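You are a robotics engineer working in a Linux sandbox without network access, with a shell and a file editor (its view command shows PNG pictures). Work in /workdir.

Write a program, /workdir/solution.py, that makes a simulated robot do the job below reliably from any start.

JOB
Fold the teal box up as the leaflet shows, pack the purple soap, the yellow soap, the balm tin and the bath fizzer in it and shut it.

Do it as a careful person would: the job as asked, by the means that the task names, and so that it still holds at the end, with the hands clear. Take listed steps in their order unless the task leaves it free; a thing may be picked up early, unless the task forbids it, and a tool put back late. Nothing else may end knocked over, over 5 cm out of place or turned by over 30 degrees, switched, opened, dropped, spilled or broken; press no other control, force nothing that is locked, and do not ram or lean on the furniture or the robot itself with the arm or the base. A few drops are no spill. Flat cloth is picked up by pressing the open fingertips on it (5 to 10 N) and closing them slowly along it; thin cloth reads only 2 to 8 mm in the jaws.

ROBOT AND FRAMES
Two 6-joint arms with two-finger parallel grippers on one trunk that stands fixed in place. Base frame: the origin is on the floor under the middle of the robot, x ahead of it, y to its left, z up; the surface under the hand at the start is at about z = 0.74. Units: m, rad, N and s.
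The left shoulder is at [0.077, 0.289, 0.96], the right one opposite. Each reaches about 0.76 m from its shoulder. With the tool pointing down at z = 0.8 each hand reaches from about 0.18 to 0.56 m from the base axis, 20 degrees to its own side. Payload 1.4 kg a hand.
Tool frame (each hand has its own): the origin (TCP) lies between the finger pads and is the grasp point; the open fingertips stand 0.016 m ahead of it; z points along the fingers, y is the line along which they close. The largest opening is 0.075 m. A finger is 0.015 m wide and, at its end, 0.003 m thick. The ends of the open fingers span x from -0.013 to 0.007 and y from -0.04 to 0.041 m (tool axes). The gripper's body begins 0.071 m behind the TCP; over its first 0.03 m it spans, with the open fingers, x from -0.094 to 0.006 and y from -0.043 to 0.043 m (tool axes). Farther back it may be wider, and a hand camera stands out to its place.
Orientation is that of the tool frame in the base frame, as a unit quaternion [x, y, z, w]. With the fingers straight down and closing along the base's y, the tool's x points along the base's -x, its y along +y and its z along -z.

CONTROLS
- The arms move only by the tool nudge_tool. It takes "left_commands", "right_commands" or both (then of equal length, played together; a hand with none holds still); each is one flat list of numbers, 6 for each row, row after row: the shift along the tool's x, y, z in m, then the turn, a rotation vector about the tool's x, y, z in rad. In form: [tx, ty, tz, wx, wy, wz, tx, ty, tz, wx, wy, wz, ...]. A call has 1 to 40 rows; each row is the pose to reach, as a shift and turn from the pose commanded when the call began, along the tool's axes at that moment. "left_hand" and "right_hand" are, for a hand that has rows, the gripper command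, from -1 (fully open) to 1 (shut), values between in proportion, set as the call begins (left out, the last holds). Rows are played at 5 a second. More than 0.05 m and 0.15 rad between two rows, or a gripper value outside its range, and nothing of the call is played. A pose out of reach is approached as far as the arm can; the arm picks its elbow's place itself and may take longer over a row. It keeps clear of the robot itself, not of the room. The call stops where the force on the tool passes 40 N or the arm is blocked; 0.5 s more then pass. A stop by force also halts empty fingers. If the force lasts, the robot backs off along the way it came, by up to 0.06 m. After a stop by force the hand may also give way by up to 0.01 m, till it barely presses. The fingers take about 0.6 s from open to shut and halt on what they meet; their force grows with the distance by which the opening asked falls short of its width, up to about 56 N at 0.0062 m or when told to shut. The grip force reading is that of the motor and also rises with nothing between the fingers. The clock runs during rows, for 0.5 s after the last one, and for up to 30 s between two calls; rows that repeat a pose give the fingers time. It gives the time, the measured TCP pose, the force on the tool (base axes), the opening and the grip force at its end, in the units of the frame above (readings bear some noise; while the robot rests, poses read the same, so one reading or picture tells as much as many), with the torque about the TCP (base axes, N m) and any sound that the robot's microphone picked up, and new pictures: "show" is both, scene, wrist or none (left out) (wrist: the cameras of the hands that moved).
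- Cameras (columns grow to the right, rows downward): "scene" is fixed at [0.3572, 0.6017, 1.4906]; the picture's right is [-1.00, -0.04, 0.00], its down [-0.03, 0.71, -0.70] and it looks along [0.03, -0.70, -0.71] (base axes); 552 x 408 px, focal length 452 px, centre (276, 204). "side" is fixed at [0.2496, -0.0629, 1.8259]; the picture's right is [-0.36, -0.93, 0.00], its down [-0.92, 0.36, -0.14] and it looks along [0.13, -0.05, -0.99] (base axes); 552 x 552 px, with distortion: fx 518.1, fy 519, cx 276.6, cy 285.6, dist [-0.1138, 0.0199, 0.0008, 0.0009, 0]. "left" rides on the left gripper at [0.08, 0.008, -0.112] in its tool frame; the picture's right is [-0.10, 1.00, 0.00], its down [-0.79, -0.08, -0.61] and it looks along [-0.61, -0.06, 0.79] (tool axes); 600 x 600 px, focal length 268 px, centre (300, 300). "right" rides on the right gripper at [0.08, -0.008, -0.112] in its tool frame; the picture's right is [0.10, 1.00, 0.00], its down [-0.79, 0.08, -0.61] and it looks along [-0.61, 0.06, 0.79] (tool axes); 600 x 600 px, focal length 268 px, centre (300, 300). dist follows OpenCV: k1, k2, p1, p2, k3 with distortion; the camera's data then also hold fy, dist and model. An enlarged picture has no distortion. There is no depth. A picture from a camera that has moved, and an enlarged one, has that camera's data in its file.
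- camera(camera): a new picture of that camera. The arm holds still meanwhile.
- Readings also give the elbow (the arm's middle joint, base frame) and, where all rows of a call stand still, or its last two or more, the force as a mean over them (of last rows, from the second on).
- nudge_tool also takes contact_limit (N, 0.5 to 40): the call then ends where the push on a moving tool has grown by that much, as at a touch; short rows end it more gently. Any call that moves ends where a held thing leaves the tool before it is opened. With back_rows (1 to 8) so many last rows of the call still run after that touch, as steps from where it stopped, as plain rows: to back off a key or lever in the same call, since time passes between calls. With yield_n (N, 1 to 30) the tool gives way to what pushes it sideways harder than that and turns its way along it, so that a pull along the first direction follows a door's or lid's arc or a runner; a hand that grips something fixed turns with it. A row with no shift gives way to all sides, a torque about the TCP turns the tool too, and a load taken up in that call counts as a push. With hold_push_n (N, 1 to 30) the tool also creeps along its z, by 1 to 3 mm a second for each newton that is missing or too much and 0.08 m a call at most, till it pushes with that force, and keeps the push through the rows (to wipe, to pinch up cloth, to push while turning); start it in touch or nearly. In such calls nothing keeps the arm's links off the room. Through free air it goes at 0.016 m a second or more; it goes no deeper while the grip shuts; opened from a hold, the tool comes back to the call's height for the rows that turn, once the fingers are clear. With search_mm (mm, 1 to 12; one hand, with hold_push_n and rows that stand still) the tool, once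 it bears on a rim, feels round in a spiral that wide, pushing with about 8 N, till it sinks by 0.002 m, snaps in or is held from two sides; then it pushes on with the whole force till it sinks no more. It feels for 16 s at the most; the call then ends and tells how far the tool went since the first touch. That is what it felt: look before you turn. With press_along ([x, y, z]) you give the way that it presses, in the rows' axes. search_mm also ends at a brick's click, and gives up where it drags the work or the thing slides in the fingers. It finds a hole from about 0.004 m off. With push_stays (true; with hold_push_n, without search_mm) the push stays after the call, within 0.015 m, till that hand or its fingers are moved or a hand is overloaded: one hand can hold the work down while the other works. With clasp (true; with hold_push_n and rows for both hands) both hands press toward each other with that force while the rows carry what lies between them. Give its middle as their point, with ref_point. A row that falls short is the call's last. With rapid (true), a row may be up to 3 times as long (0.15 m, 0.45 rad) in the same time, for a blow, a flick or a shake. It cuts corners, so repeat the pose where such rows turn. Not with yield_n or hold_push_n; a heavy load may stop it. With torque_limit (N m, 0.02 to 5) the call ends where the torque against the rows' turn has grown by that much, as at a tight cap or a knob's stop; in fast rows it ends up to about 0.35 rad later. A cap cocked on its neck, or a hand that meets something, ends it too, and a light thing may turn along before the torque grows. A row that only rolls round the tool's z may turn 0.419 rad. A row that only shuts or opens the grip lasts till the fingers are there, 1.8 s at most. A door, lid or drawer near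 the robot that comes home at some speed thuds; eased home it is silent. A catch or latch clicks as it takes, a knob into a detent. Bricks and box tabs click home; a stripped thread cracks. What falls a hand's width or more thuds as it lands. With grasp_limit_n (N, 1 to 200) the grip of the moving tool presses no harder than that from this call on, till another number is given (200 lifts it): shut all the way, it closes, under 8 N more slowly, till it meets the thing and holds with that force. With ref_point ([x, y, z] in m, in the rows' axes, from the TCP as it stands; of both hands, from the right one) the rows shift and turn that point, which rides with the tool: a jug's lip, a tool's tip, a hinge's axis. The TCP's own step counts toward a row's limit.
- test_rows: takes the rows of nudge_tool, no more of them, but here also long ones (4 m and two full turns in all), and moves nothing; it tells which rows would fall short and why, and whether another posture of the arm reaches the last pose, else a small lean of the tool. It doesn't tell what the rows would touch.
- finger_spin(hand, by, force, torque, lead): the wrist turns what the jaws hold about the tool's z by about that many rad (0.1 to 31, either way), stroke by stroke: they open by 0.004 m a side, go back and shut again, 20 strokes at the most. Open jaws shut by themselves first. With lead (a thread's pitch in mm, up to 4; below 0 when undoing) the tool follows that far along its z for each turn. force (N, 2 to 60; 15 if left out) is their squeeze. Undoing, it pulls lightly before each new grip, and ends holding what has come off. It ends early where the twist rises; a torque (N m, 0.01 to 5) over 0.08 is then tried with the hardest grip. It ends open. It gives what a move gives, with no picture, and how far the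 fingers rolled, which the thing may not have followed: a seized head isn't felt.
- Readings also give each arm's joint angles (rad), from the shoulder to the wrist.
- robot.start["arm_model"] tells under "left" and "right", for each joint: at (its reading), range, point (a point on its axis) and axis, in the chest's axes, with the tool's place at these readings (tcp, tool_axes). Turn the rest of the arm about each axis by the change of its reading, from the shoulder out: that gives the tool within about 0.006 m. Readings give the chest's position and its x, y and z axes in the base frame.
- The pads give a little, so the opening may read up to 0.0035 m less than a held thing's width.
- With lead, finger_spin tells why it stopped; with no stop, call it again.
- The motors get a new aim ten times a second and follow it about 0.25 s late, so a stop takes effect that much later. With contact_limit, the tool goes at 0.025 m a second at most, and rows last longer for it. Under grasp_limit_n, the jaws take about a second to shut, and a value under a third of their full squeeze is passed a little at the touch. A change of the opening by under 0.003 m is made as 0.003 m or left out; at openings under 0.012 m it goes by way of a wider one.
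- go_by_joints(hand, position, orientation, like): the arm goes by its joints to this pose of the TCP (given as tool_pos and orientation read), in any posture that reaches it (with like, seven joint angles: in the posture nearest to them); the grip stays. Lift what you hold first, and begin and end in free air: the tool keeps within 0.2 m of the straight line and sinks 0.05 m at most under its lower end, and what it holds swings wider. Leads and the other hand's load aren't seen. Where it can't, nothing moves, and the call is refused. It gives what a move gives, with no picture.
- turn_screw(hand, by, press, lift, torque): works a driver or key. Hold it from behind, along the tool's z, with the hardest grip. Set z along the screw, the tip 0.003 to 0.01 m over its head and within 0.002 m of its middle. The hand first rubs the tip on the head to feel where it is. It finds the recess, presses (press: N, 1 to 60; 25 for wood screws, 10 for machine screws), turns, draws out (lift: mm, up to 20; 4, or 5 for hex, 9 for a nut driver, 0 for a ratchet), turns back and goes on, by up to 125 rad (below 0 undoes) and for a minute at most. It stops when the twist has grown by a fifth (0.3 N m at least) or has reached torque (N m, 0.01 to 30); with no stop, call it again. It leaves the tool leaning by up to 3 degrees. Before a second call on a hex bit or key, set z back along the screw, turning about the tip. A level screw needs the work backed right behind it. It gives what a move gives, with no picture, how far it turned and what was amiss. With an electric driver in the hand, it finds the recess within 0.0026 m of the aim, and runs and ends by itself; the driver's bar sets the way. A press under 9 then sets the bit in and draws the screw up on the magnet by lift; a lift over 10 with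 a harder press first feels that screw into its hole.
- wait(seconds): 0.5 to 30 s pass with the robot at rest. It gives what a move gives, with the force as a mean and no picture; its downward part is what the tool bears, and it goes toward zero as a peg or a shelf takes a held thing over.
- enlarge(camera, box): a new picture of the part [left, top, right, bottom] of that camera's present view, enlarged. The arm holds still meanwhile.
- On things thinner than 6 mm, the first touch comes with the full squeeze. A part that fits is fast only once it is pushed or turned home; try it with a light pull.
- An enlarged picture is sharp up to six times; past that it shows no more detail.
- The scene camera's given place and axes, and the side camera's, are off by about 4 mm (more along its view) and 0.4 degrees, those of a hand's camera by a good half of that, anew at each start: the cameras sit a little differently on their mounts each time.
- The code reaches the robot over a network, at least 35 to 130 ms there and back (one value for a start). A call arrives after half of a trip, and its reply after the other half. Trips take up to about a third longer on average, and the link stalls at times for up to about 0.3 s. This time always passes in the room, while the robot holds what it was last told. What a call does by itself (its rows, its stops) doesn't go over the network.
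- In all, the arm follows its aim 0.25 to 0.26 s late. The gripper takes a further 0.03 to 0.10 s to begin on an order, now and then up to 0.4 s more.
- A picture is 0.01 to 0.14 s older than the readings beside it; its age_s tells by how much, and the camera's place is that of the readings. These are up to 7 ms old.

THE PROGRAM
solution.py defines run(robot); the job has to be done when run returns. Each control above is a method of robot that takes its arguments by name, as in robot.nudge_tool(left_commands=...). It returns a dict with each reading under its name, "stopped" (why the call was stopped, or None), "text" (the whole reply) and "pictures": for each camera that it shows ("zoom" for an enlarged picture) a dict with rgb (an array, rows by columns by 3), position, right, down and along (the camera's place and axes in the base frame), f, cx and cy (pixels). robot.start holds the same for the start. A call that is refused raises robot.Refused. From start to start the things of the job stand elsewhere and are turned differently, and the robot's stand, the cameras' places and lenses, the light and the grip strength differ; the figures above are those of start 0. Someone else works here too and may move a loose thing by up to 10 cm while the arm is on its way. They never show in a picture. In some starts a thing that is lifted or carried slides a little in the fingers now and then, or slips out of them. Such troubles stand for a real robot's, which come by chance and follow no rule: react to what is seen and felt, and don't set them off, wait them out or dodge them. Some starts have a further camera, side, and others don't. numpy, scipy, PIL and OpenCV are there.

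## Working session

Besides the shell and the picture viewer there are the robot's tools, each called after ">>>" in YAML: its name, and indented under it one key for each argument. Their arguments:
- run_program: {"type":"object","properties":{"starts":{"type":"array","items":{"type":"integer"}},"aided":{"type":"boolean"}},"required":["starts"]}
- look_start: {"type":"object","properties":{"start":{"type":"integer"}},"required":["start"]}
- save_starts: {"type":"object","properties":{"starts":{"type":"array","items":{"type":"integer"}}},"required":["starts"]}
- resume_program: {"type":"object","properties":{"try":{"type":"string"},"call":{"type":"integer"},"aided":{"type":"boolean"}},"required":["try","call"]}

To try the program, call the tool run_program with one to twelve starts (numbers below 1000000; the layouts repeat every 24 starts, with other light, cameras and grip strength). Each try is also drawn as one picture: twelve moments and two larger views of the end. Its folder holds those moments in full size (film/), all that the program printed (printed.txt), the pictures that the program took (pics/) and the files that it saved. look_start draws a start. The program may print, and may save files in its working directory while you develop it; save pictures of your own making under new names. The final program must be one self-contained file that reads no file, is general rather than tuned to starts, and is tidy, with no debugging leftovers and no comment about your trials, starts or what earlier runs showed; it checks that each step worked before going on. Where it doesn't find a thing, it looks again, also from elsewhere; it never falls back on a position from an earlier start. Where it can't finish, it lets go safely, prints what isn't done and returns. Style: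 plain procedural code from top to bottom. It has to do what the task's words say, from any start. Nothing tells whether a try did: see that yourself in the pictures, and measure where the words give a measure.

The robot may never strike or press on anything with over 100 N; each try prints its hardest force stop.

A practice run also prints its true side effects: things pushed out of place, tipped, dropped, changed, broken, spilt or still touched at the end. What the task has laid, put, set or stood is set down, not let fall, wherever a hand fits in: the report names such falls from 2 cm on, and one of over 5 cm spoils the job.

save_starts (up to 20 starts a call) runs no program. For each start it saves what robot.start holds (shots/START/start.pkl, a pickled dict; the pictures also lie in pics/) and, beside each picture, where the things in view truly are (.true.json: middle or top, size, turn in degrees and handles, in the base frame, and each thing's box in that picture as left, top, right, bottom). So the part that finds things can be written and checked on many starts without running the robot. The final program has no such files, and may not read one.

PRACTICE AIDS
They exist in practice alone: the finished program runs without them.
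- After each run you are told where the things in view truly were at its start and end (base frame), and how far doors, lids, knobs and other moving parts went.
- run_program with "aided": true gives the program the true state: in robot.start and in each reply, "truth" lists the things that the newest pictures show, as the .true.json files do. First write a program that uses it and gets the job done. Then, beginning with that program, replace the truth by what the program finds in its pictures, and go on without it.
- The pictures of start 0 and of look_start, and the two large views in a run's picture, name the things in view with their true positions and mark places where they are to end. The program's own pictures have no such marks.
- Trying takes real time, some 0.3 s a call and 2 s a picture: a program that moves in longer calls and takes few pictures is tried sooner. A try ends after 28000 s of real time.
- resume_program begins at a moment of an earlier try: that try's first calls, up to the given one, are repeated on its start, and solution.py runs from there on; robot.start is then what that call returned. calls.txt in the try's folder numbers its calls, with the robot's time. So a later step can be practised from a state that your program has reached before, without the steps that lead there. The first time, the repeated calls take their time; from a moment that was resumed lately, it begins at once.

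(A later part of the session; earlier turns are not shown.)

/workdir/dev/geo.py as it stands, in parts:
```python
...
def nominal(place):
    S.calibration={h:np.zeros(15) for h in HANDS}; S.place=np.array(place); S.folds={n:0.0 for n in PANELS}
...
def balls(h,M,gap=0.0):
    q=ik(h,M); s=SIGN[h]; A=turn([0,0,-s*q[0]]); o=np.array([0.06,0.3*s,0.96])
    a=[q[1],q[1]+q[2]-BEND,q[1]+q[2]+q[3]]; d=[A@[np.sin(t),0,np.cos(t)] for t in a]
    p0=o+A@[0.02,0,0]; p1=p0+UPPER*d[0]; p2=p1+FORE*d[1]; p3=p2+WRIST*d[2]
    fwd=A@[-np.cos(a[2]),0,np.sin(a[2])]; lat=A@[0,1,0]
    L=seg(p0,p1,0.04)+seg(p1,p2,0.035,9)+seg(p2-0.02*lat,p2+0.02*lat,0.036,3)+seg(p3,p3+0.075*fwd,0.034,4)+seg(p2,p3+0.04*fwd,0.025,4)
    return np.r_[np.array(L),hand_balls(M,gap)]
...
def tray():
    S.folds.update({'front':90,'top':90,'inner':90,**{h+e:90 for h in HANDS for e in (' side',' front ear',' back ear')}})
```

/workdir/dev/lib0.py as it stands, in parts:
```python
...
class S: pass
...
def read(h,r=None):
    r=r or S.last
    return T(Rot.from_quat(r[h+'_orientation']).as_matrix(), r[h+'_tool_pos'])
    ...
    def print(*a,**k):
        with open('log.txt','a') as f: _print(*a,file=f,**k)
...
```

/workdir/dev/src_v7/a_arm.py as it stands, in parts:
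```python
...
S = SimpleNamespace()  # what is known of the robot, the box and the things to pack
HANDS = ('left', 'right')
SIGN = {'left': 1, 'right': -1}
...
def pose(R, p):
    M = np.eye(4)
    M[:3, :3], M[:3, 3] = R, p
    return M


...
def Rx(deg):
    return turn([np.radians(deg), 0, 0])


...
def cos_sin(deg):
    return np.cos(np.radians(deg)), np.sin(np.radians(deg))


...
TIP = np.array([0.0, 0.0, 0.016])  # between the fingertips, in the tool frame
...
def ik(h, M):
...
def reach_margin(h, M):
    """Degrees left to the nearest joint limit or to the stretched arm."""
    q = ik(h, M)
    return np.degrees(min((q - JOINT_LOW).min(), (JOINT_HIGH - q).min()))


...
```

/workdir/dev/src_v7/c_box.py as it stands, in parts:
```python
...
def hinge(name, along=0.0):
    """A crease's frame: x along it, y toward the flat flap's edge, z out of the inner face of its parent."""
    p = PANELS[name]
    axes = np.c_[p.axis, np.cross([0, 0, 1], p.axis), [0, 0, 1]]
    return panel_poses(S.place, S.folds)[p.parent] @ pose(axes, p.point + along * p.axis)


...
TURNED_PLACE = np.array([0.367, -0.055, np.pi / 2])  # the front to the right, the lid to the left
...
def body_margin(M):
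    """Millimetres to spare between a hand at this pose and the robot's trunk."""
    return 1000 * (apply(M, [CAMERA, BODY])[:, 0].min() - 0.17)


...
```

```bash
cd /workdir && cat dev/replay.py | head -60; cat dev/l.sh dev/g.sh; cat src/e_carry.py
```

```text
import glob,json,pickle,sys
exec(''.join(open(f).read() for f in sorted(glob.glob('/workdir/src/*.py'))))
np.set_printoptions(precision=4, suppress=True, linewidth=200)
def LOG(*a): pass
def load_ck(ck):
    d,n,t=pickle.load(open('/workdir/runs/'+ck+'.pkl','rb')); vars(S).update(d)
def cam(d): return pose(np.c_[d['right'],d['down'],d['along']],d['position'])
MOUNT={}
def mounts(start):
    r=pickle.load(open(f'/workdir/shots/{start}/start.pkl','rb')); S.reply=r
    for h in HANDS: MOUNT[h]=np.linalg.inv(reading(h))@cam(r['pictures'][h])
def view(run,n):
    f=glob.glob(f'/workdir/runs/{run}/pics/{n:03d}_*.json')[0]; h=f.split('_')[-1][:-5]
    d=json.load(open(f)); d['rgb']=cv2.imread(f[:-4]+'png')[...,::-1]
    M=cam(d)@np.linalg.inv(MOUNT[h]); S.reply={h+'_orientation':Rotation.from_matrix(M[:3,:3]).as_quat(),h+'_tool_pos':M[:3,3]}
    return make_view(h,d)
#!/bin/bash
n=$(ls -d /workdir/runs/* | tail -1 | xargs basename | cut -d_ -f1)
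for d in /workdir/runs/${n}_*; do echo "## $d"; cat $d/log.txt; done
#!/bin/bash
/workdir/dev/l.sh | grep '!!\|DONE\|##\|Failed\|Error' | grep -v "heard: click\|!!LOOK True\|  raise" | cut -c1-${1:-170}


# ---------------------------------------------------------------- moving the things

PAD = np.array([-0.003, 0.0, 0.009])  # the middle of a grip on a thing, in the tool frame
PARKING = {'left': [(0.33, 0.44), (0.425, 0.44), (0.51, 0.40)], 'right': [(0.33, -0.36), (0.33, -0.46), (0.41, -0.41)]}
SLOTS = {'left': [(0.031, 0.042), (0.031, -0.034)], 'right': [(-0.02, 0.042), (-0.02, -0.034)]}


def find_thing(name):
    """Look for a thing from above both sides of the table, and from elsewhere if it isn't there."""
    for R, place in ((DOWN, (0.38, 0.30, 0.97)), (Ry(-30) @ DOWN, (0.49, 0.18, 0.95)),
                     (Rz(-60) @ DOWN, (0.32, 0.42, 0.94)), (Rz(-90) @ DOWN, (0.36, 0.15, 0.94)),
                     (Rz(40) @ Ry(-20) @ DOWN, (0.46, 0.36, 0.95)), (DOWN, (0.42, 0.12, 0.93)),
                     (DOWN, (0.30, 0.14, 0.95))):
        seen = spot_things(views_from(R, place))
        S.things.update(seen)
        if name in seen:
            return
    raise Failed(f'the {name} was not found')


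def grasp(place, camera, lean, height=0.0):
    """The fingers round a thing at this place, with the camera toward `camera` degrees."""
    R = Rz(camera - 180) @ DOWN @ Ry(lean)
    return pose(R, [place[0], place[1], TABLE + 0.014 + height] - R @ PAD)


def rated_grasps(h, name, place, lean, turns):
    """The grasps at a place that are within the arm's range, as (cost, camera), the camera at these turns from its yaw."""
    others = np.array([p[:2] for n, p in S.things.items() if n != name] + [(0, 0)])
    rated = []
    for camera in np.degrees(place[2]) + np.array(turns):
        M = grasp(place, camera, lean)
        margin = min(reach_margin(h, M), reach_margin(h, shifted(M, [0, 0, 0.08])))
        ahead = apply(M, [CAMERA, BODY])[:, 0]
        room = np.linalg.norm(apply(M, [[0, 0.043, 0], [0, -0.043, 0]])[:, None, :2] - others, axis=2).min()
        tight = max(0, 0.18 - ahead.min()) + max(0, 0.05 - room) + (h == 'right') * max(0, ahead.max() - 0.48) / 4
        if margin > 1:
            rated.append((abs(ik(h, M)[5]) + max(0, 12 - margin) + 400 * tight, camera))
    return rated


def plan_carry(name, goals, packing):
    """The handiest way to take a thing to one of these goals (hand, place), if it can be, unlike those tried before."""
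    start, thing, plans = S.things[name], THINGS[name], []
    grips = [(thing.width, (0, 180) if thing.length else range(0, 360, 15))]
    if thing.length and not packing:
        grips.append((thing.length, (90, 270)))
    for (h, goal), lean in product(goals, (0, -15, -30) if packing else (0, -15, 15, -30, 30, -42)):
        ends = rated_grasps(h, name, goal, lean, range(0, 360, 180 if packing else 30))
        for (width, turns), (toll, last) in product(grips, sorted(ends)[:1]):
            for cost, camera in rated_grasps(h, name, start, lean, turns):
                R = grasp(start, camera, lean)[:3, :3]
                cost += sum(5 for earlier in S.tried if np.linalg.norm(rotvec(earlier.T @ R)) < 0.2)
                plans.append(SimpleNamespace(cost=cost + toll + 0.1 * abs(lean) + 8 * (width > thing.width), hand=h,
                                             goal=goal, lean=lean, width=width, first=camera, last=last, yaw=start[2]))
    for plan in sorted(plans, key=lambda p: p.cost)[:60]:
        path = [grasp(start, plan.first, plan.lean, z) for z in (0.07, 0)] + [grasp(plan.goal, plan.last, plan.lean, z) for z in (0, 0.08)]
        if reachable(plan.hand, [shifted(M, [-0.01, 0, 0]) for M in path]):
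            S.tried.append(path[0][:3, :3])
            return plan


def look_at(h, name):
    """Measure a thing from where the hand hovers, or else search for it. Tells how far it is from where it was."""
    place = S.things[name]
    seen = spot_things(take_views([h]))
    S.things.update(seen)
    if name not in seen:
        LOG('!!UNSEEN', name)
        rise([h], 0.1)
        find_thing(name)
        return np.inf
    return np.linalg.norm(seen[name][:2] - place[:2])


def lay_flat(h, M):
    """Grip a soap that stands on its edge at this pose, and tip it onto its face."""
    move({h: M}, step=0.02)
    move({}, {h: SHUT}, linger=3, grasp_limit_n=15)
    tipped = max((M @ pose(Rx(angle), PAD - Rx(angle) @ PAD) for angle in (45, -45)), key=lambda T: reach_margin(h, T))
    move({h: tipped}, step=0.02)
    move({}, {h: 0.045}, linger=2, grasp_limit_n=200)
    move({h: shifted(tipped, -0.06 * tipped[:3, 2])}, step=0.015)


def pick_up(name, plan):
    """Look at the thing from close by and grip it. Gives the direction of the camera."""
    h, camera = plan.hand, plan.first
    for height, slack in ((0.07, 0.015), (0.042, 0.008)):
        move({h: grasp(S.things[name], camera, plan.lean, height)}, {h: OPEN}, by_joints=True, linger=1)
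        shift = look_at(h, name)
        turned = (np.degrees(S.things[name][2] - plan.yaw) + 90) % 180 - 90 if THINGS[name].length else 0
        if shift > slack or abs(turned) > 15:
            raise Failed(f'the {name} is not where it was seen')
        camera = plan.first + turned
    if S.on_edge[name]:
        lay_flat(h, grasp(S.things[name], camera, plan.lean, 0.018))
        raise Failed(f'the {name} stood on its edge')
    move({h: grasp(S.things[name], camera, plan.lean, 0.026)}, step=0.02)
    settle({h: grasp(S.things[name], camera, plan.lean, 0.026)}, (OPEN - plan.width) / 6)
    move({h: grasp(S.things[name], camera, plan.lean)}, step=0.02, linger=1)
    LOG('round', name, apply(where(h), PAD), felt(h).round(1))
    if apply(where(h), PAD)[2] > TABLE + 0.021:
        raise Failed(f'the fingers did not come down round the {name}')
    move({}, {h: SHUT}, linger=3, grasp_limit_n=15)
    LOG('gripped', name, S.things[name], vars(plan), jaws(h))
    if abs(jaws(h) - plan.width) > 0.006:
        raise Failed(f'the {name} is not between the fingers')
    return camera


def carry(name, plan, gate=None):
    """Carry a thing low over the table and set it down at its goal.

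    A gate is the way into the box: a point outside it, a point inside it and the height between them."""
    first = pick_up(name, plan)
    h, goal, lean, last = plan.hand, plan.goal, plan.lean, plan.last
    start, steps = S.things[name], np.linspace(0, 1, 9)
    places = start[:2] + steps[:, None] * ((gate[0] if gate else goal)[:2] - start[:2])
    change = ik(h, grasp(goal, last, lean)) - ik(h, grasp(start, first, lean))
    last += 360 * round((first - last + SIGN[h] * np.degrees(change[5] - change[0])) / 360)  # the way that the wrist can turn
    crowded = any(np.linalg.norm(places - p[:2], axis=1).min() < 0.08 for n, p in S.things.items() if n != name)
    path = [grasp(p, first + t * (last - first), lean, 0.034 if crowded else 0.014) for p, t in zip(places, steps)]
    if gate:
        path += [grasp(p, last, lean, gate[2]) for p in (gate[0], gate[0], gate[1], goal)]
    move({h: path}, step=0.025)
    move({h: grasp(goal, last, lean, 0.002 if gate else -0.001)}, step=0.012, linger=1)
    LOG('down', name, jaws(h), apply(where(h), PAD), felt(h).round(1))
    if gate and apply(where(h), PAD)[2] > TABLE + 0.027:  # something is in the way, so set it down outside
        goal = gate[0]
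        move({h: path[:-4:-1] + [grasp(goal, last, lean, z) for z in (0.012, 0.002)]}, step=0.02, linger=1)
    move({}, {h: plan.width + 0.011}, linger=1, grasp_limit_n=200)
    move({h: grasp(goal, last, lean, 0.08)}, step=0.025)
    S.things[name], S.tried = goal, []
    move({}, {h: OPEN}, linger=1)
    off = look_at(h, name)
    LOG('lies', name, off)


def room_at(place, name):
    """How far a place is from the other things."""
    return min([np.linalg.norm(p[:2] - place[:2]) for n, p in S.things.items() if n != name] + [1])


def parked(name):
    return min(np.linalg.norm(S.things[name][:2] - place) for h in HANDS for place in PARKING[h]) < 0.03


def park(name):
    """Move a thing to the side, out of the way of the box."""
    if name not in S.things:
        find_thing(name)
    if parked(name):
        return
    move({h: aside(h) for h in HANDS}, {h: OPEN for h in HANDS}, by_joints=True)
    goals = [(h, np.array([*max(PARKING[h], key=lambda p: min(0.088, room_at(p, name))), 0.0])) for h in HANDS]
    plan = plan_carry(name, [(h, goal) for h, goal in goals if room_at(goal, name) > 0.06 and SIGN[h] * S.things[name][1] > -0.08], False)
    if not plan:
        del S.things[name]
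        raise Failed(f'the {name} is out of reach')
    carry(name, plan)
    go_home()
    if not parked(name):
        raise Failed(f'the {name} could not be moved aside')


def packed(name):
    x, y, _ = apply(np.linalg.inv(box_frame()), [*S.things[name][:2], TABLE])
    return abs(x) < 0.05 and abs(y) < 0.065


def pack(name):
    """Put a thing in a free quarter of the box: over the front wall from the right, between the ears from the left."""
    if S.failures:
        find_thing(name)
        find_box()
        if packed(name):
            return
    h = 'left' if S.things[name][1] > S.place[1] else 'right'
    finger_room = np.clip(S.things[name][1] + 0.175 - TURNED_PLACE[1], 0, 0.08) if h == 'right' else 0
    place_box(TURNED_PLACE + [0, finger_room, 0], 0.025)
    B = box_frame()
    x, y = max(SLOTS[h] + SLOTS[OTHER[h]], key=lambda p: min(0.045, room_at(apply(B, [*p, 0]), name)))
    goal = np.array([*apply(B, [x, y, 0])[:2], S.place[2] + np.pi / 2])
    if np.linalg.norm(S.things[name][:2] - S.place[:2]) < 0.14:
        gate = S.things[name], goal, 0.058
    elif h == 'right':
        gate = apply(B, [-0.15, y, 0]), goal, 0.058
    else:
        gate = apply(B, [0.15, 0, 0]), apply(B, [x, 0, 0]), 0.036
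    move({OTHER[h]: aside(OTHER[h])}, by_joints=True)
    plan = plan_carry(name, [(h, goal)], True)
    if plan:
        carry(name, plan, gate)
        find_box()
    else:
        park(name)
    if not packed(name):
        raise Failed(f'the {name} is not in the box')
```

```bash
cd /workdir && ls runs/002_start0 runs/002_start0/pics | head -40; ls *.png /tmp/*leaf* 2>/dev/null
```

```text
runs/002_start0:
calls.txt
film.png
pics
printed.txt
solution.py

runs/002_start0/pics:
001_zoom.png
002_zoom.png
003_zoom.png
004_zoom.png
005_zoom.png
```

```bash
cd /workdir && python3 -c "
from PIL import Image
ims=[Image.open(f'runs/002_start0/pics/00{i}_zoom.png') for i in range(1,6)]
print([i.size for i in ims])"; cat dev/leaf.py | head -30
```

```text
[(552, 552), (552, 552), (552, 552), (552, 552), (552, 552)]
exec(open('/workdir/dev/geo.py').read())
from scipy.optimize import minimize
sys.path.insert(0,'/workdir/dev'); from layouts import L
def quad(x,m=0):
    u=np.array([*cos_sin(x[2]),0]); v=np.array([-u[1],u[0],0]); o=np.array([x[0],x[1],0.74])-0.0965*v; w=(0.135*v+[0,0,0.265])
    return np.array([o-0.21*u,o+0.21*u,o+0.21*u+w,o-0.21*u+w])
def proj(p,X):
    R=np.array([p['right'],p['down'],p['along']]); d=(X-p['position'])@R.T
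    if d[:,2].min()<0.05: return None
    K=np.array([[p['f'],0,p['cx']],[0,p.get('fy',p['f']),p['cy']],[0,0,1]])
    return cv2.projectPoints(d,np.zeros(3),np.zeros(3),K,np.array(p.get('dist',[0.]*5),float))[0][:,0]
out=[]
for s in range(24):
    st=pickle.load(open(f'/workdir/shots/{s}/start.pkl','rb')); V=[]
    for c in('scene','side'):
        p=st['pictures'][c]; im=np.float32(p['rgb']); r,g,b=cv2.split(im); tot=im.sum(2)+12
        teal=((g-r)/tot>0.05); white=(np.abs(r-b)/tot<0.075)&(g>0.8*np.percentile(g,90))
        big=cv2.dilate(cv2.morphologyEx(np.uint8(teal),cv2.MORPH_OPEN,np.ones((29,29))),np.ones((15,15)))>0
        near=cv2.dilate(np.uint8(teal&~big),np.ones((25,25)))>0
        wood=(r-b)/tot>0.11
        V.append((p,np.float32((white&near)|(teal&~big))-1.0*wood-0.25*(~near&(g>70))-0.5*big))
    def score(x):
        t=0
        for p,v in V:
            uv=proj(p,quad(x))
            if uv is None or np.abs(uv).max()>3000: continue
            m=np.zeros(v.shape,np.uint8); cv2.fillConvexPoly(m,np.int32(uv*16),1,shift=4); t+=v[m>0].sum()
        return -t
    x=min(([a,b,c] for a in np.arange(0.55,0.9,0.05) for b in np.arange(-0.6,-0.05,0.05) for c in(-110,-90,-70)),key=score)
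    for _ in range(2): x=minimize(score,x,method='Nelder-Mead',options=dict(initial_simplex=np.array(x)+np.r_[np.zeros((1,3)),np.diag([0.03,0.03,8])],xatol=1e-3)).x
```

View /workdir/runs/002_start0/pics/001_zoom.png

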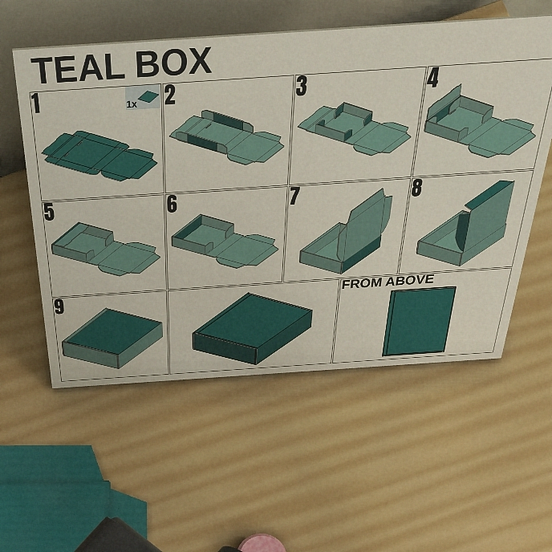

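```bash
cd /workdir && cat src/b_see.py; sed -n 1,25p src/bb_things.py; grep -H "checkpoint packed" runs/163*/log.txt
```

```text
# ---------------------------------------------------------------- the box as a model
# Box frame: origin in the middle of the base, on the card's middle plane; x toward the lid, y to the left.

HALF = 0.00135  # half the card's thickness


def mirrored(points):
    return points + [(x, -y) for x, y in points[::-1]]


def panel(parent, point, axis, corners):
    """A panel of the flat blank (given in mm) with points along the edges of both its faces."""
    p = np.array(corners) / 1000
    if np.sum(p[:, 0] * np.roll(p[:, 1], -1) - p[:, 1] * np.roll(p[:, 0], -1)) < 0:
        p = p[::-1]
    rim, along = [], []
    for a, b in zip(p, np.roll(p, -1, 0)):
        length = np.linalg.norm(b - a)
        count = max(1, round(length / 0.005))
        for z in (HALF, -HALF):
            rim += [[*(a + (b - a) * (i + 0.5) / count), z] for i in range(count)]
            along += [[*((b - a) / length), 0]] * count
    grid = np.mgrid[-0.17:0.3:0.014, -0.133:0.135:0.014].reshape(2, -1).T
    face = [[*g, 0] for g in grid if cv2.pointPolygonTest(np.float32(p * 1000), tuple(g * 1000), False) > 0]
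    return SimpleNamespace(parent=parent, point=np.array([*point, 0]) / 1000, axis=np.array([*axis, 0.0]),
                           corners=p, rim=np.array(rim), along=np.array(along), face=np.array(face).reshape(-1, 3))


def blank():
    panels = {
        'base': panel(None, (0, 0), (1, 0), mirrored([(-76.5, 91.5), (76.5, 91.5)])),
        'front': panel('base', (-76.5, 0), (0, 1), mirrored([(-119.5, 92.5), (-76.5, 92.5)])),
        'top': panel('front', (-119.5, 0), (0, 1), mirrored([(-126.5, 92.5), (-119.5, 92.5)])),
        'inner': panel('top', (-126.5, 0), (0, 1), mirrored(
            [(-167.5, 34), (-170.5, 34), (-170.5, 66.5), (-167.5, 66.5), (-167.5, 85.5), (-126.5, 88.5)])),
        'back': panel('base', (76.5, 0), (0, -1), mirrored([(76.5, 91.5), (120.5, 91.5)])),
        'lid': panel('back', (120.5, 0), (0, -1), mirrored([(120.5, 88), (263.5, 88)])),
        'tuck': panel('lid', (263.5, 0), (0, -1), mirrored([(263.5, 82), (298.6, 70.5)]))}
    wall = [(-74.4, 91.5), (74.4, 91.5), (74.4, 134.4), (-74.4, 134.4)]
    wing = [(126.5, 88), (127.5, 94), (132, 101), (142.5, 109), (164, 122), (243.6, 122), (257, 88)]
    for h, s in SIGN.items():
        panels[h + ' side'] = panel('base', (0, 91.5 * s), (s, 0), [(x, s * y) for x, y in wall])
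        for name, end, tip in ((' front ear', -1, 129.2), (' back ear', 1, 124)):
            ear = [(73.3, 95), (tip, 95), (tip, 122), (tip - 20.4, 132.6), (73.3, 132.6)]
            panels[h + name] = panel(h + ' side', (73.3 * end, 0), (0, -end), [(end * x, s * y) for x, y in ear])
        panels[h + ' wing'] = panel('lid', (0, 88 * s), (s, 0), [(x, s * y) for x, y in wing])
    return panels


PANELS = blank()


def box_frame(place=None):
    x, y, yaw = S.place if place is None else place
    return pose(turn([0, 0, yaw]), [x, y, TABLE + HALF])


def panel_poses(place, folds):
    poses = {'base': box_frame(place)}
    for name, p in PANELS.items():
        if p.parent:
            R = turn(p.axis * np.radians(folds.get(name, 0)))
            poses[name] = poses[p.parent] @ pose(R, p.point - R @ p.point)
    return poses


# ---------------------------------------------------------------- pictures

GRIPPER = np.s_[380:, 105:525]  # the part of a hand camera's picture that shows the gripper's body


def make_view(h, picture):
    """A hand camera's picture, colour-balanced on the card and sorted into card, background and the rest."""
    rgb = cv2.GaussianBlur(picture['rgb'].astype(np.float32), (0, 0), 0.7)
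    total = rgb.sum(2) + 12
    card = ((rgb[..., 1] - rgb[..., 0]) / total > 0.12) & ((rgb[..., 2] - rgb[..., 0]) / total > 0.08)
    if h not in S.balance and card.sum() > 3000:
        S.balance[h] = np.float32([40, 80, 74] / np.median(rgb[card], 0))
    rgb *= S.balance.get(h, 1)
    red, green, blue = cv2.split(rgb)
    total = red + green + blue + 12
    teal = np.minimum(green - red, 1.3 * (blue - red)) / total
    clear = (teal < 0.03) & ((((red - blue) / total > 0.125) & (total > 100)) | (total > 260))
    clear[GRIPPER] = False
    given = pose(np.c_[picture['right'], picture['down'], picture['along']], picture['position'])
    return SimpleNamespace(hand=h, rgb=rgb, red=red, teal=teal, clear=np.float32(clear),
                           vote=np.float32(teal > 0.1) - clear, f=picture['f'],
                           centre=np.array([picture['cx'], picture['cy']]), q=link_joints(h),
                           mount=np.linalg.inv(reading(h)) @ given, error=np.zeros(6))


def take_views(hands=HANDS):
    return [make_view(h, S.robot.camera(camera=h)['pictures'][h]) for h in hands]


def camera_pose(view, calibration=None):
    c = S.calibration[view.hand] if calibration is None else calibration
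    return nudged(true_pose(view.hand, view.q, c) @ pose(turn(c[12:]), c[9:12]) @ view.mount, view.error)


def nudged(C, e):
    return pose(turn(e[3:]) @ C[:3, :3], C[:3, 3] + e[:3])


def project(view, C, points):
    d = (points - C[:3, 3]) @ C[:3, :3]
    return d[..., :2] / np.maximum(d[..., 2:], 0.001) * view.f + view.centre


def lookup(image, uv):
    u, v = np.float32(uv[..., 0] - 0.5), np.float32(uv[..., 1] - 0.5)
    return cv2.remap(image, u, v, cv2.INTER_LINEAR, borderMode=cv2.BORDER_CONSTANT)


def in_front(corners, near=0.02):
    """The part of a polygon, in camera axes, that lies in front of the camera."""
    if corners[:, 2].min() >= near:
        return corners
    kept = []
    for a, b in zip(corners, np.roll(corners, -1, 0)):
        if a[2] >= near:
            kept.append(a)
        if (a[2] >= near) != (b[2] >= near):
            kept.append(a + (b - a) * (near - a[2]) / (b[2] - a[2]))
    return np.array(kept)


def silhouette(view, C, poses):
    mask = np.zeros(view.red.shape, np.uint8)
    inverse = np.linalg.inv(C)
    for name, M in poses.items():
        A = inverse @ M
        for z in (HALF, -HALF):
            d = in_front(PANELS[name].corners @ A[:3, :2].T + z * A[:3, 2] + A[:3, 3])
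            if len(d) > 2:
                uv = d[:, :2] / d[:, 2:] * view.f + view.centre - 0.5
                cv2.fillPoly(mask, [np.int32(np.round(uv * 16))], 1, shift=4)
    return mask


def find_edges(view, C, poses, reach):
    """For points on the model's outline: their panel, their place on it, the edge seen near by, its normal."""
    names = list(poses)
    which = np.concatenate([[i] * len(PANELS[n].rim) for i, n in enumerate(names)])
    local = np.concatenate([PANELS[n].rim for n in names])
    points = np.concatenate([apply(poses[n], PANELS[n].rim) for n in names])
    twins = np.concatenate([apply(poses[n], PANELS[n].rim * [1, 1, -1]) for n in names])
    along = np.concatenate([PANELS[n].along @ poses[n][:3, :3].T for n in names])
    uv = project(view, C, points)
    t = project(view, C, points + 0.001 * along) - uv
    normal = np.c_[t[:, 1], -t[:, 0]] / (np.linalg.norm(t, axis=1, keepdims=True) + 1e-12)
    mask = silhouette(view, C, poses)
    size = np.array(mask.shape[::-1])

    def covered(distance):
        q = np.clip(uv + distance * normal, 0, size - 1).astype(int)
        return mask[q[:, 1], q[:, 0]] > 0

    normal[covered(2) & ~covered(-2)] *= -1
    keep = covered(-2) & ~covered(2) & ~covered(5) & ~covered(8) & (uv > 4).all(1) & (uv < size - 4).all(1)
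    keep &= ((points - C[:3, 3]) @ C[:3, 2] > 0.03) & (((project(view, C, twins) - uv) * normal).sum(1) <= 0)
    which, local, uv, normal = which[keep], local[keep], uv[keep], normal[keep]
    if not keep.any():
        return which, local, uv, normal
    s = np.arange(-reach - 9, reach + 5)
    line = uv[:, None] + s[None, :, None] * normal[:, None]
    teal, clear, red = (lookup(image, line) for image in (view.teal, view.clear, view.red))
    k = np.arange(9, len(s) - 4)
    good = (np.max([teal[:, k - d] for d in (2, 3, 5, 7, 9)], 0) > 0.1) & (clear[:, k - 3] < 0.5)
    good &= (clear[:, k + 3] > 0.5) & (clear[:, k + 4] > 0.5)
    rise = np.pad(red[:, 2:] - red[:, :-2], ((0, 0), (1, 1)))
    score = good * rise[:, k] * np.exp(-0.5 * (s[k] / (reach + 1)) ** 2)
    row, best = np.arange(len(uv)), k[score.argmax(1)]
    a, b, c = rise[row, best - 1], rise[row, best], rise[row, best + 1]
    offset = s[best] + np.clip(0.5 * (a - c) / np.minimum(a - 2 * b + c, -1e-3), -1, 1)
    found = score.max(1) > 5
    return which[found], local[found], (uv + offset[:, None] * normal)[found], normal[found]


def upmost(name):
    """The greatest angle at which a flap can stay; seen edge-on, it may seem to lean farther in."""
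    return 82 if name.endswith('side') else 108


def pose_stack(state, hinges):
    folds = {**S.folds, **dict(zip(hinges, np.degrees(state[3:])))}
    return panel_poses(state[:3], folds)


def fit(views, hinges=(), spread=(0.01, 0.01, 0.06), calibrate=None, reaches=(20, 14, 9, 6, 4, 3)):
    """Fit the box's place, the given hinges and, if a prior is given, the arms' calibration to the outline."""
    n = 3 + len(hinges)
    x = np.concatenate([S.place, np.radians([S.folds[k] for k in hinges]), *S.calibration.values(),
                        np.zeros(6 * len(views))])
    sigma = np.concatenate([spread, np.full(len(hinges), 0.15), *[calibrate or [1e-7] * 15] * 2,
                            ([0.0012] * 3 + [0.004] * 3) * len(views)])
    start = x.copy()
    for view in views:
        view.error = np.zeros(6)
    for reach in reaches:
        poses = pose_stack(x[:n], hinges)
        edges = [find_edges(view, camera_pose(view), poses, reach) for view in views]
        for _ in range(2):
            stacks = [np.array(list(pose_stack(x[:n] + d, hinges).values())) for d in [0, *1e-5 * np.eye(n)]]
            H, g = np.diag(sigma ** -2.0), (x - start) / sigma ** 2
            for i, (view, (which, local, uv, normal)) in enumerate(zip(views, edges)):
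                C = camera_pose(view)
                points = [np.einsum('nij,nj->ni', A[which, :3, :3], local) + A[which, :3, 3] for A in stacks]
                cameras = [nudged(C, d) for d in 1e-5 * np.eye(6)]
                columns = [*range(n), *range(n + 30 + 6 * i, n + 36 + 6 * i)]
                if calibrate:
                    cameras += [camera_pose(view, S.calibration[view.hand] + d) for d in 1e-5 * np.eye(15)]
                    columns += list(n + 15 * HANDS.index(view.hand) + np.arange(15))
                seen = [project(view, C, p) for p in points] + [project(view, D, points[0]) for D in cameras]
                misses = ((np.array(seen) - uv) * normal).sum(2)
                J, scale = (misses[1:] - misses[0]).T / 1e-5, max(0.7, reach / 4)
                weight = 1 / (scale ** 2 + misses[0] ** 2)
                H[np.ix_(columns, columns)] += J.T @ (J * weight[:, None])
                g[columns] += J.T @ (weight * misses[0])
                view.matches = int(np.sum(np.abs(misses[0]) < 1))
            x = x - np.linalg.solve(H, g)
            S.calibration = {h: x[n + 15 * i:n + 15 * i + 15] for i, h in enumerate(HANDS)}
            for i, view in enumerate(views):
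                view.error = x[n + 30 + 6 * i:n + 36 + 6 * i]
    S.place = x[:3]
    S.folds.update({name: min(angle, upmost(name)) for name, angle in zip(hinges, np.degrees(x[3:n]))})


def agreement(views):
    """The share of the model's silhouette, as far as it isn't hidden, in which card is seen."""
    poses = panel_poses(S.place, S.folds)
    inside = [cv2.erode(silhouette(v, camera_pose(v), poses), np.ones((11, 11), np.uint8)) > 0 for v in views]
    votes = np.concatenate([cv2.medianBlur(np.uint8(v.vote + 1), 15)[mask] - 1.0 for v, mask in zip(views, inside)])
    return 1 - np.sum(votes < 0) / (np.sum(votes != 0) + 500)


def search_place(views, reach, swing):
    """Coarse search for the box's place round the one last known."""
    poses = panel_poses((0, 0, 0), S.folds)
    for view in views:
        view.error = np.zeros(6)
    points = np.concatenate([apply(poses[n], PANELS[n].face) for n in PANELS])
    for step in (0.02, 0.006):
        shifts = np.mgrid[-reach:reach + 1e-6:step, -reach:reach + 1e-6:step].reshape(2, -1).T + S.place[:2]
        best = []
        for yaw in S.place[2] + np.arange(-swing, swing + 1e-6, 5 * step):
            trial = points @ turn([0, 0, yaw]).T + np.c_[shifts, np.zeros(len(shifts))][:, None]
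            score = sum(lookup(v.vote, project(v, camera_pose(v), trial)).sum(1) for v in views)
            best.append((score.max(), *shifts[score.argmax()], yaw))
        S.place = np.array(max(best)[1:])
        reach, swing = 0.024, 0.12


def cover(views, folds):
    """The pixels of card, less those of background, within the silhouette of the box folded like this."""
    poses = panel_poses(S.place, folds)
    return sum(np.sum(v.vote[silhouette(v, camera_pose(v), poses) > 0]) for v in views)


def search_folds(views, hinges):
    """Coarse search for the angles of these hinges, leaning to the expected ones."""
    expected = dict(S.folds)
    for name in list(hinges) * min(2, len(hinges)):
        S.folds[name] = max([expected[name], *range(0, upmost(name) + 1, 6)],
                            key=lambda angle: cover(views, {**S.folds, name: angle}) - 1.5 * abs(angle - expected[name]))


def mask_things(view):
    """Take the things to pack and the inside of the tray out of a view, so that they aren't mistaken for the table."""
    shapes = [(THINGS[name].flat * [1.3, 1.4, 1]) @ turn([0, 0, yaw]).T + [x, y, TABLE]
              for name, (x, y, yaw) in S.things.items()]
    if S.folds['inner'] > 45:
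        shapes.append(apply(box_frame(), outline(0.14, 0.17, 0.005, (0.022,))))
    inverse = np.linalg.inv(camera_pose(view))
    for points in shapes:
        d = in_front(apply(inverse, np.r_[points, points - [0, 0, 0.02]]))
        if len(d) > 2:
            hull = cv2.convexHull(np.int32(d[:, :2] / d[:, 2:] * view.f + view.centre))
            cv2.fillConvexPoly(view.clear, hull, 0)
    view.vote = np.float32(view.teal > 0.1) - view.clear


def locate(views, hinges=()):
    """Update the box's place and these hinges from the views; False if the model doesn't match them."""
    place, folds, fits = S.place, dict(S.folds), {}
    for view in views:
        mask_things(view)
    for reach, swing in ((0, 0), (0.06, 0.3), (0.16, 0.8)):
        S.place, S.folds = place, dict(folds)
        if reach:
            search_place(views, reach, swing)
        fit(views, reaches=(20, 14, 9))
        search_folds(views, hinges)
        fit(views, hinges, reaches=(14, 9, 6, 4, 3))
        share, matches = agreement(views), sum(v.matches for v in views)
        if share > 0.95 and matches > 60:
            fits[matches] = S.place, S.folds
            if share > 0.985:
                break
    S.place, S.folds = fits[max(fits)] if fits else (place, folds)
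    return bool(fits)


def mount_error(views):
    """How far the camera is from its given place on the hand, judged by where it shows the open fingertips."""
    view = views[0]
    finger = np.mean([v.vote != 0 for v in views], 0) < 0.4
    tips = []
    for u, v in project(view, view.mount, np.array([[0.006, 0.039, 0.016], [0.006, -0.039, 0.016]])).astype(int):
        rows, columns = np.nonzero(finger[v - 12:v + 25, u - 15:u + 15])
        if len(rows) < 60:
            return np.zeros(3)
        tips.append([u - 14.5 + np.average(columns, weights=np.clip(rows[30] + 1 - rows, 0, None)),
                     v - 11.5 + rows[:30].mean()])
    rays = np.c_[(tips - view.centre) / view.f, [1, 1]] @ view.mount[:3, :3].T
    rays /= rays[:, 2:]
    seen = view.mount[:3, 3] + rays.mean(0) * 0.078 / (rays[0, 1] - rays[1, 1])
    return np.clip([0.0046, -0.0002, 0.0113] - seen, -0.007, 0.007)


def calibrate(views, yaw):
    """Find the flat blank, turned about like this, and with it as the target each arm's joint, base and camera errors."""
    S.place, S.folds = np.array([0.45 - 0.065 * np.cos(yaw), 0.0, yaw]), {name: 0.0 for name in PANELS}
    S.calibration = {h: np.zeros(15) for h in HANDS}
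    for h in HANDS:
        S.calibration[h][9:12] = mount_error([v for v in views if v.hand == h])
    search_place(views[:4], 0.2, 1.6)
    prior = [0.012, 0.006, 0.006, 0.07, 0.035, 0.06] + [0.0015] * 3 + [0.001] * 3 + [0.004] * 3
    fit(views, spread=(0.03, 0.03, 0.2), calibrate=prior, reaches=(70, 60, 50, 45, 40, 35, 30, 25, 18, 12, 8, 5, 4, 3))
    LOG('calibrated', S.place, np.median([agreement([v]) for v in views]), np.median([v.matches for v in views]))
    matches = min(np.median([v.matches for v in views if v.hand == h]) for h in HANDS)
    return np.median([agreement([v]) for v in views]) > 0.99 and matches > 70


# ---------------------------------------------------------------- the things to pack, in pictures

def outline(length, width, radius, heights):
    """Points round a thing with rounded corners, at these heights above its foot."""
    points = []
    for angle in np.arange(7.5, 360, 15):
        way = np.array(cos_sin(angle))
        points += [[*(np.sign(way) * [length / 2 - radius, width / 2 - radius] + radius * way), z] for z in heights]
    return np.array(points)


SOAP = SimpleNamespace(width=0.042, length=0.066, flat=outline(0.0635, 0.0395, 0.004, (0.002, 0.021)))
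SOAP_ON_EDGE = outline(0.0635, 0.02, 0.003, (0.002, 0.04))
THINGS = {'purple soap': SOAP, 'yellow soap': SOAP,
          'balm tin': SimpleNamespace(width=0.043, length=None, flat=outline(0.043, 0.043, 0.0215, (0.02,))),
          'bath fizzer': SimpleNamespace(width=0.046, length=None, flat=outline(0.045, 0.045, 0.0225, (0.002, 0.023)))}
WAYS = np.array(cos_sin(np.arange(0, 360, 15)))


def colour_masks(view):
    """Where each thing's colour is in a view, and where there is bare table or card."""
    logs = np.log(view.rgb + 4)
    red, blue = logs[..., 0] - logs[..., 1], logs[..., 2] - logs[..., 1]
runs/163_start143/log.txt:642 == checkpoint packed call 401
runs/163_start144/log.txt:651 == checkpoint packed call 401
runs/163_start145/log.txt:616 == checkpoint packed call 392
runs/163_start146/log.txt:588 == checkpoint packed call 390
runs/163_start147/log.txt:604 == checkpoint packed call 393
runs/163_start148/log.txt:626 == checkpoint packed call 415
runs/163_start149/log.txt:673 == checkpoint packed call 449
runs/163_start150/log.txt:630 == checkpoint packed call 412
runs/163_start151/log.txt:647 == checkpoint packed call 407
runs/163_start152/log.txt:592 == checkpoint packed call 390
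runs/163_start153/log.txt:617 == checkpoint packed call 394
runs/163_start154/log.txt:636 == checkpoint packed call 414
```

```bash
cd /workdir && cat dev/geo.py | head -70; sed -n '/checkpoint packed/,$p' runs/163_start143/log.txt | cut -c1-150 | grep -v pushed; cat dev/sheet.py
```

```text
import sys, pickle, glob
exec(''.join(open(f).read() for f in sorted(glob.glob('/workdir/src/*.py'))))
np.set_printoptions(precision=4, suppress=True, linewidth=200)
from scipy.spatial.distance import cdist
def LOG(*a): pass
def nominal(place):
    S.calibration={h:np.zeros(15) for h in HANDS}; S.place=np.array(place); S.folds={n:0.0 for n in PANELS}
def seg(a,b,r,n=6): return [(*(np.array(a)+t*(np.array(b)-np.array(a))),r) for t in np.linspace(0,1,n)]
_HB={}
def hand_balls(M,gap=0.0):
    if gap not in _HB:
        L=[]
        for y in (-0.038,0,0.038):
            for z in (-0.076,-0.1): L+=seg((-0.089,y,z),(0.001,y,z),0.006,5)
        L+=seg((-0.044,0,-0.125),(-0.044,0,-0.2),0.034,4)
        L+=seg((0,0,-0.1),(0.08,0,-0.118),0.008,5)+[(0.085,0,-0.118,0.018)]
        for s in (1,-1):
            L+=seg((0.004,s*(gap/2+0.001),0.014),(0.002,s*(gap/2+0.022),-0.066),0.003,7)+seg((-0.003,s*(gap/2+0.001),0.014),(-0.088,s*(gap/2+0.022),-0.066),0.003,9)
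            L+=seg((0.002,s*(gap/2+0.022),-0.066),(-0.088,s*(gap/2+0.022),-0.066),0.004,5)
        _HB[gap]=np.array(L)
    L=_HB[gap].copy(); L[:,:3]=apply(M,L[:,:3]); return L
def body_clear(h,M,gap=0.0):
    b=balls(h,M,gap)[15:]; d=np.maximum(0,np.c_[b[:,0]-0.14,np.abs(b[:,2]-0.89)-0.03]); return (np.linalg.norm(d,axis=1)-b[:,3]).min()
def balls(h,M,gap=0.0):
    q=ik(h,M); s=SIGN[h]; A=turn([0,0,-s*q[0]]); o=np.array([0.06,0.3*s,0.96])
    a=[q[1],q[1]+q[2]-BEND,q[1]+q[2]+q[3]]; d=[A@[np.sin(t),0,np.cos(t)] for t in a]
    p0=o+A@[0.02,0,0]; p1=p0+UPPER*d[0]; p2=p1+FORE*d[1]; p3=p2+WRIST*d[2]
    fwd=A@[-np.cos(a[2]),0,np.sin(a[2])]; lat=A@[0,1,0]
    L=seg(p0,p1,0.04)+seg(p1,p2,0.035,9)+seg(p2-0.02*lat,p2+0.02*lat,0.036,3)+seg(p3,p3+0.075*fwd,0.034,4)+seg(p2,p3+0.04*fwd,0.025,4)
    return np.r_[np.array(L),hand_balls(M,gap)]
def clearance(ML,MR,gl=0.0,gr=0.0):
    a,b=balls('left',ML,gl),balls('right',MR,gr); D=cdist(a[:,:3],b[:,:3])-a[:,3:]-b[:,3]
    return D.min()
def wall_clear(M,gap=0.0,names=('front','inner','left side','right side','left back ear','right back ear')):
    P=panel_poses(S.place,S.folds); pts=np.concatenate([apply(P[n],PANELS[n].rim) for n in names]); b=hand_balls(M,gap)
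    return (cdist(pts,b[:,:3])-b[:,3]).min()
def tray():
    S.folds.update({'front':90,'top':90,'inner':90,**{h+e:90 for h in HANDS for e in (' side',' front ear',' back ear')}})
642 == checkpoint packed call 401
643 found [ 0.3647 -0.0627  1.5833] {'right wing': 1}
657 squeezed right wing 0.064 14.2 [ 0.0283 -0.0046]
659 rolled 0.041 0.1 None
664 creased None
668 found [ 0.3647 -0.0624  1.5865] {'right wing': 9}
685 at edge right wing [-0.0044 -0.0012] [-4.2 -0.1 -1.1] None
689 lifted [0.0052 0.0258] [-6.4 -0.6  0. ] None
693 far None [-0.0243  0.0041] [-1.7  0.  -4. ]
703 set right wing True 108 [ 0.3649 -0.0621  1.5906] None
713 found [ 0.3642 -0.0629  1.5877] {'left wing': 0}
713 drag right [ 0.3655 -0.1398  0.7833] 33.216
721 gripped 0.009
729 found [ 0.3802 -0.0651  1.5797] {'left wing': 0}
742 squeezed left wing 0.063 14.9 [ 0.0354 -0.0025]
744 rolled 0.055 9.6 None
749 creased None
753 found [ 0.3836 -0.0665  1.5332] {'left wing': 17}
767 at edge left wing [-0.0031 -0.0014] [ 3.1  0.1 -0.3] None
771 lifted [0.0048 0.0256] [ 7.1  0.1 -1.1] None
777 far None [-0.034   0.0027] [-0.4  0.   0.3]
786 set left wing True 62.044 [ 0.3887 -0.0684  1.541 ] None
790 !!FAILED fold_flap ['left wing'] the left wing does not stay in
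800 found [ 0.3831 -0.0665  1.5344] {'left wing': 63}
818 far None [-0.0205  0.0066] [ 2.  -0.1 -5.5]
827 set left wing True 103.512 [ 0.3886 -0.0683  1.5376] None
834 found [ 0.3841 -0.0674  1.5332] {'tuck': -5}
834 drag right [ 0.3812 -0.1443  0.7833] 33.645
843 gripped 0.009
851 found [ 0.3779 -0.0616  1.5532] {'tuck': -5}
859 squeezed tuck 0.064 13.8 [ 0.0372 -0.0036]
861 rolled 0.059 12.1 None
865 creased None
868 found [ 0.3773 -0.0729  1.5547] {'tuck': 12}
868 drag right [ 0.376  -0.1499  0.7833] 33.645
876 gripped 0.009
883 found [ 0.3758 -0.0632  1.5623] {'tuck': 11}
895 at edge tuck [-0.0021 -0.0021] [-0.1 -3.7 -0.7] None
898 lifted [-0.0011  0.0256] [ 0.5 -4.9  0.8] None
900 far None [-0.0104  0.0235] [ 0.3 -4.3 -1.4]
905 set tuck True 69.181 [ 0.3747 -0.0619  1.5574] None
909 == checkpoint flaps call 552
911 found [ 0.3756 -0.0616  1.5604] {'tuck': 66, 'back': 1, 'lid': -2}
920 gripped 0.002
928 lifted None [0.2 1.9 4.1]
942 found [ 0.3755 -0.0639  1.5604] {'back': 22, 'lid': -4}
942 == checkpoint back call 569
944 state [45417, 32673, 19473, 16250, 10266, 13091]
945 found [ 0.3758 -0.0634  1.5614] {'back': 22, 'lid': -3}
947 found [ 0.3759 -0.0633  1.5616] {'back': 22, 'lid': -4}
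967 raised [ 0.3765 -0.0701  1.5552] 56.882 None [-0.0448  0.0728] [ 0.2 -1.4 -3.3]
974 taken None [-0.0066  0.0934] [-0.1  0.5 -0. ]
980 (25, 52) None [-0.0109  0.092 ] [ 0.5  1.9 -1.6]
981 (25, 66) None [-0.0142  0.0824] [ 0.3  2.1 -0.5]
982 (23, 80) None [-0.0172  0.0781] [0.1 2.6 0.2]
983 (20, 88) None [-0.0191  0.0725] [0.  3.1 0.2]
985 (17, 92) None [-0.0186  0.0645] [0.1 3.5 0.3]
986 (14, 94) None [-0.0182  0.0589] [ 0.3  4.  -0.1]
991 handed None [-0.0131  0.0527] [ 0.4 -0.5 -1.6]
996 down None [0.0122 0.035 ] [ 0.  -0.5 -0.1]
1012 state [-8168, -2954, -972, 223, 24278, 27042]
1014 found [ 0.3761 -0.0702  1.5519] {'lid': 90}
1024 down None [0.0178 0.0338] [-0.3  0.2  0.7]
1035 state [-8200, -2848, -664, 541, 24795, 27515]
1037 found [ 0.376  -0.0704  1.5509] {'lid': 90}
1037 DONE
import sys,cv2,numpy as np
# sheet.py out cols size gain files...
out,cols,size,gain=sys.argv[1],int(sys.argv[2]),int(sys.argv[3]),float(sys.argv[4]); fs=sys.argv[5:]
ims=[]
for f in fs:
    im=cv2.imread(f); h,w=im.shape[:2]; im=cv2.resize(im,(size,int(size*h/w)),interpolation=cv2.INTER_AREA)
    im=(255*(im/255.)**(1/gain)).astype(np.uint8)
    cv2.putText(im,f.split('/')[-1][:-4],(4,14),0,0.5,(0,255,255),1); ims.append(im)
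H=max(i.shape[0] for i in ims); rows=(len(ims)+cols-1)//cols
W=np.zeros((rows*H,cols*size,3),np.uint8)
for i,im in enumerate(ims): W[i//cols*H:i//cols*H+im.shape[0],i%cols*size:(i%cols+1)*size]=im
cv2.imwrite(out,W)
```

```bash
cd /workdir && cat > dev/w1.py <<'EOF'
exec(open('/workdir/dev/geo.py').read())
def on_wing(side, angle, tilt, r=0.016, out=0.0, flip=1):
    s=SIGN[side]; c,sn=cos_sin(tilt)
    z=np.array([-s*c,-sn,0]); x=flip*np.array([s*sn,-c,0]); R=np.c_[x,np.cross(z,x),z]
    return hinge(side+' wing', s*0.233) @ pose(Rx(angle),0) @ pose(R,[0,r,0]-R@(TIP+[0,0,out]))
for dx,dy,yaw in((0,0,0),(0.02,0,0),(0.02,0,20),(0.02,0,-20)):
  for back in (45,60,85):
    nominal(TURNED_PLACE+[dx,dy,np.radians(yaw)]); tray(); S.folds['back']=back
    for side in HANDS:
      for tilt in (0,20):
        Ms=[on_wing(side,0,tilt,out=0.06)]+[on_wing(side,a,tilt) for a in (0,15,50,90,120,150)]
        print(dx,yaw,back,side,tilt,'reach',[round(reach_margin('left',M)) for M in Ms],'body',min(round(body_margin(M)) for M in Ms),'maxx %.2f'%max(balls('left',M)[:,0].max() for M in Ms),'q6',[round(np.degrees(ik('left',Ms[i])[5])) for i in(1,-1)])
EOF
python3 dev/w1.py
```

```text
0 0 45 left 0 reach [-61, -44, -24, 16, 34, 39, 43] body -1 maxx 0.40 q6 [-161, -13]
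0 0 45 left 20 reach [-30, -15, 3, 23, 44, 39, 31] body -52 maxx 0.45 q6 [-132, -23]
0 0 45 right 0 reach [21, 36, 35, 38, 43, 14, -19] body 190 maxx 0.59 q6 [7, -136]
0 0 45 right 20 reach [-26, -19, -17, 5, 34, 26, 0] body 163 maxx 0.63 q6 [-11, -117]
0 0 60 left 0 reach [-33, -24, -7, 31, 48, 49, 49] body -1 maxx 0.40 q6 [-142, 0]
0 0 60 left 20 reach [-7, -6, 12, 42, 35, 27, 23] body -52 maxx 0.45 q6 [-123, -8]
0 0 60 right 0 reach [14, 27, 26, 28, 33, 23, -8] body 190 maxx 0.59 q6 [15, -126]
0 0 60 right 20 reach [-24, -18, -17, -14, 18, 33, 4] body 163 maxx 0.62 q6 [3, -113]
0 0 85 left 0 reach [-6, -5, 11, 28, 25, 24, 24] body -1 maxx 0.39 q6 [-122, 16]
0 0 85 left 20 reach [9, 5, 22, 21, 3, -5, -4] body -52 maxx 0.43 q6 [-112, 12]
0 0 85 right 0 reach [-14, -9, -9, -9, -9, 9, 6] body 190 maxx 0.57 q6 [29, -111]
0 0 85 right 20 reach [-26, -21, -22, -22, -18, 2, 14] body 163 maxx 0.61 q6 [23, -104]
0.02 0 45 left 0 reach [-61, -46, -27, 14, 38, 44, 43] body 19 maxx 0.42 q6 [-163, -14]
0.02 0 45 left 20 reach [-33, -18, 0, 25, 48, 37, 28] body -32 maxx 0.47 q6 [-136, -24]
0.02 0 45 right 0 reach [17, 31, 31, 34, 41, 13, -20] body 210 maxx 0.61 q6 [7, -137]
0.02 0 45 right 20 reach [-26, -19, -17, -8, 31, 25, -1] body 183 maxx 0.63 q6 [-11, -118]
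0.02 0 60 left 0 reach [-36, -28, -10, 28, 49, 48, 47] body 19 maxx 0.42 q6 [-145, -2]
0.02 0 60 left 20 reach [-12, -10, 8, 42, 34, 25, 20] body -32 maxx 0.47 q6 [-127, -9]
0.02 0 60 right 0 reach [9, 22, 21, 23, 30, 22, -10] body 210 maxx 0.61 q6 [15, -127]
0.02 0 60 right 20 reach [-24, -18, -17, -14, 14, 31, 3] body 183 maxx 0.63 q6 [3, -115]
0.02 0 85 left 0 reach [-9, -8, 8, 27, 24, 22, 22] body 19 maxx 0.41 q6 [-126, 14]
0.02 0 85 left 20 reach [4, 1, 18, 21, 1, -9, -8] body -32 maxx 0.46 q6 [-116, 10]
0.02 0 85 right 0 reach [-13, -9, -9, -9, -9, 3, 5] body 210 maxx 0.59 q6 [28, -112]
0.02 0 85 right 20 reach [-26, -21, -22, -22, -17, -7, 12] body 183 maxx 0.63 q6 [22, -106]
0.02 20 45 left 0 reach [7, 2, 6, 14, 20, 22, 21] body -73 maxx 0.33 q6 [-102, 25]
0.02 20 45 left 20 reach [6, 2, 10, 27, 40, 44, 43] body -111 maxx 0.38 q6 [-83, 10]
0.02 20 45 right 0 reach [44, 46, 46, 48, 50, 41, 11] body 111 maxx 0.49 q6 [29, -106]
0.02 20 45 right 20 reach [14, 30, 28, 33, 49, 49, 25] body 122 maxx 0.56 q6 [9, -92]
0.02 20 60 left 0 reach [16, 18, 30, 38, 44, 45, 43] body -50 maxx 0.34 q6 [-99, 30]
0.02 20 60 left 20 reach [30, 25, 34, 48, 37, 35, 38] body -91 maxx 0.40 q6 [-84, 19]
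0.02 20 60 right 0 reach [37, 49, 48, 47, 50, 46, 17] body 136 maxx 0.51 q6 [35, -100]
0.02 20 60 right 20 reach [4, 19, 14, 14, 27, 44, 28] body 142 maxx 0.59 q6 [21, -89]
0.02 20 85 left 0 reach [17, 21, 29, 25, 22, 22, 24] body -5 maxx 0.38 q6 [-96, 38]
0.02 20 85 left 20 reach [21, 31, 25, 6, -10, -11, 0] body -52 maxx 0.44 q6 [-86, 31]
0.02 20 85 right 0 reach [-10, 10, 6, 1, 7, 13, 20] body 181 maxx 0.56 q6 [46, -91]
0.02 20 85 right 20 reach [-25, -19, -21, -22, -20, -10, 21] body 176 maxx 0.60 q6 [38, -83]
0.02 -20 45 left 0 reach [-28, -37, -55, -29, 15, 25, 23] body 117 maxx 0.53 q6 [155, -45]
0.02 -20 45 left 20 reach [-40, -56, -48, -7, 29, 15, -1] body 77 maxx 0.56 q6 [173, -48]
0.02 -20 45 right 0 reach [-15, -9, -9, -9, -10, -12, -45] body 287 maxx 0.68 q6 [-13, -163]
0.02 -20 45 right 20 reach [-32, -27, -25, -17, -9, 3, -25] body 249 maxx 0.74 q6 [-27, -142]
0.02 -20 60 left 0 reach [-50, -57, -50, -9, 31, 28, 26] body 97 maxx 0.50 q6 [174, -30]
0.02 -20 60 left 20 reach [-62, -55, -34, 7, 28, 13, 0] body 57 maxx 0.53 q6 [-172, -32]
0.02 -20 60 right 0 reach [-12, -9, -9, -9, -9, 0, -33] body 265 maxx 0.66 q6 [-3, -150]
0.02 -20 60 right 20 reach [-28, -23, -22, -17, -9, 11, -20] body 229 maxx 0.71 q6 [-12, -137]
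0.02 -20 85 left 0 reach [-41, -40, -23, 15, 23, 20, 18] body 59 maxx 0.44 q6 [-158, -10]
0.02 -20 85 left 20 reach [-33, -35, -15, 26, 10, -5, -17] body 17 maxx 0.47 q6 [-152, -9]
0.02 -20 85 right 0 reach [-12, -9, -9, -9, -9, -9, -15] body 225 maxx 0.62 q6 [11, -133]
0.02 -20 85 right 20 reach [-26, -22, -22, -20, -13, 0, -10] body 194 maxx 0.67 q6 [8, -127]
```

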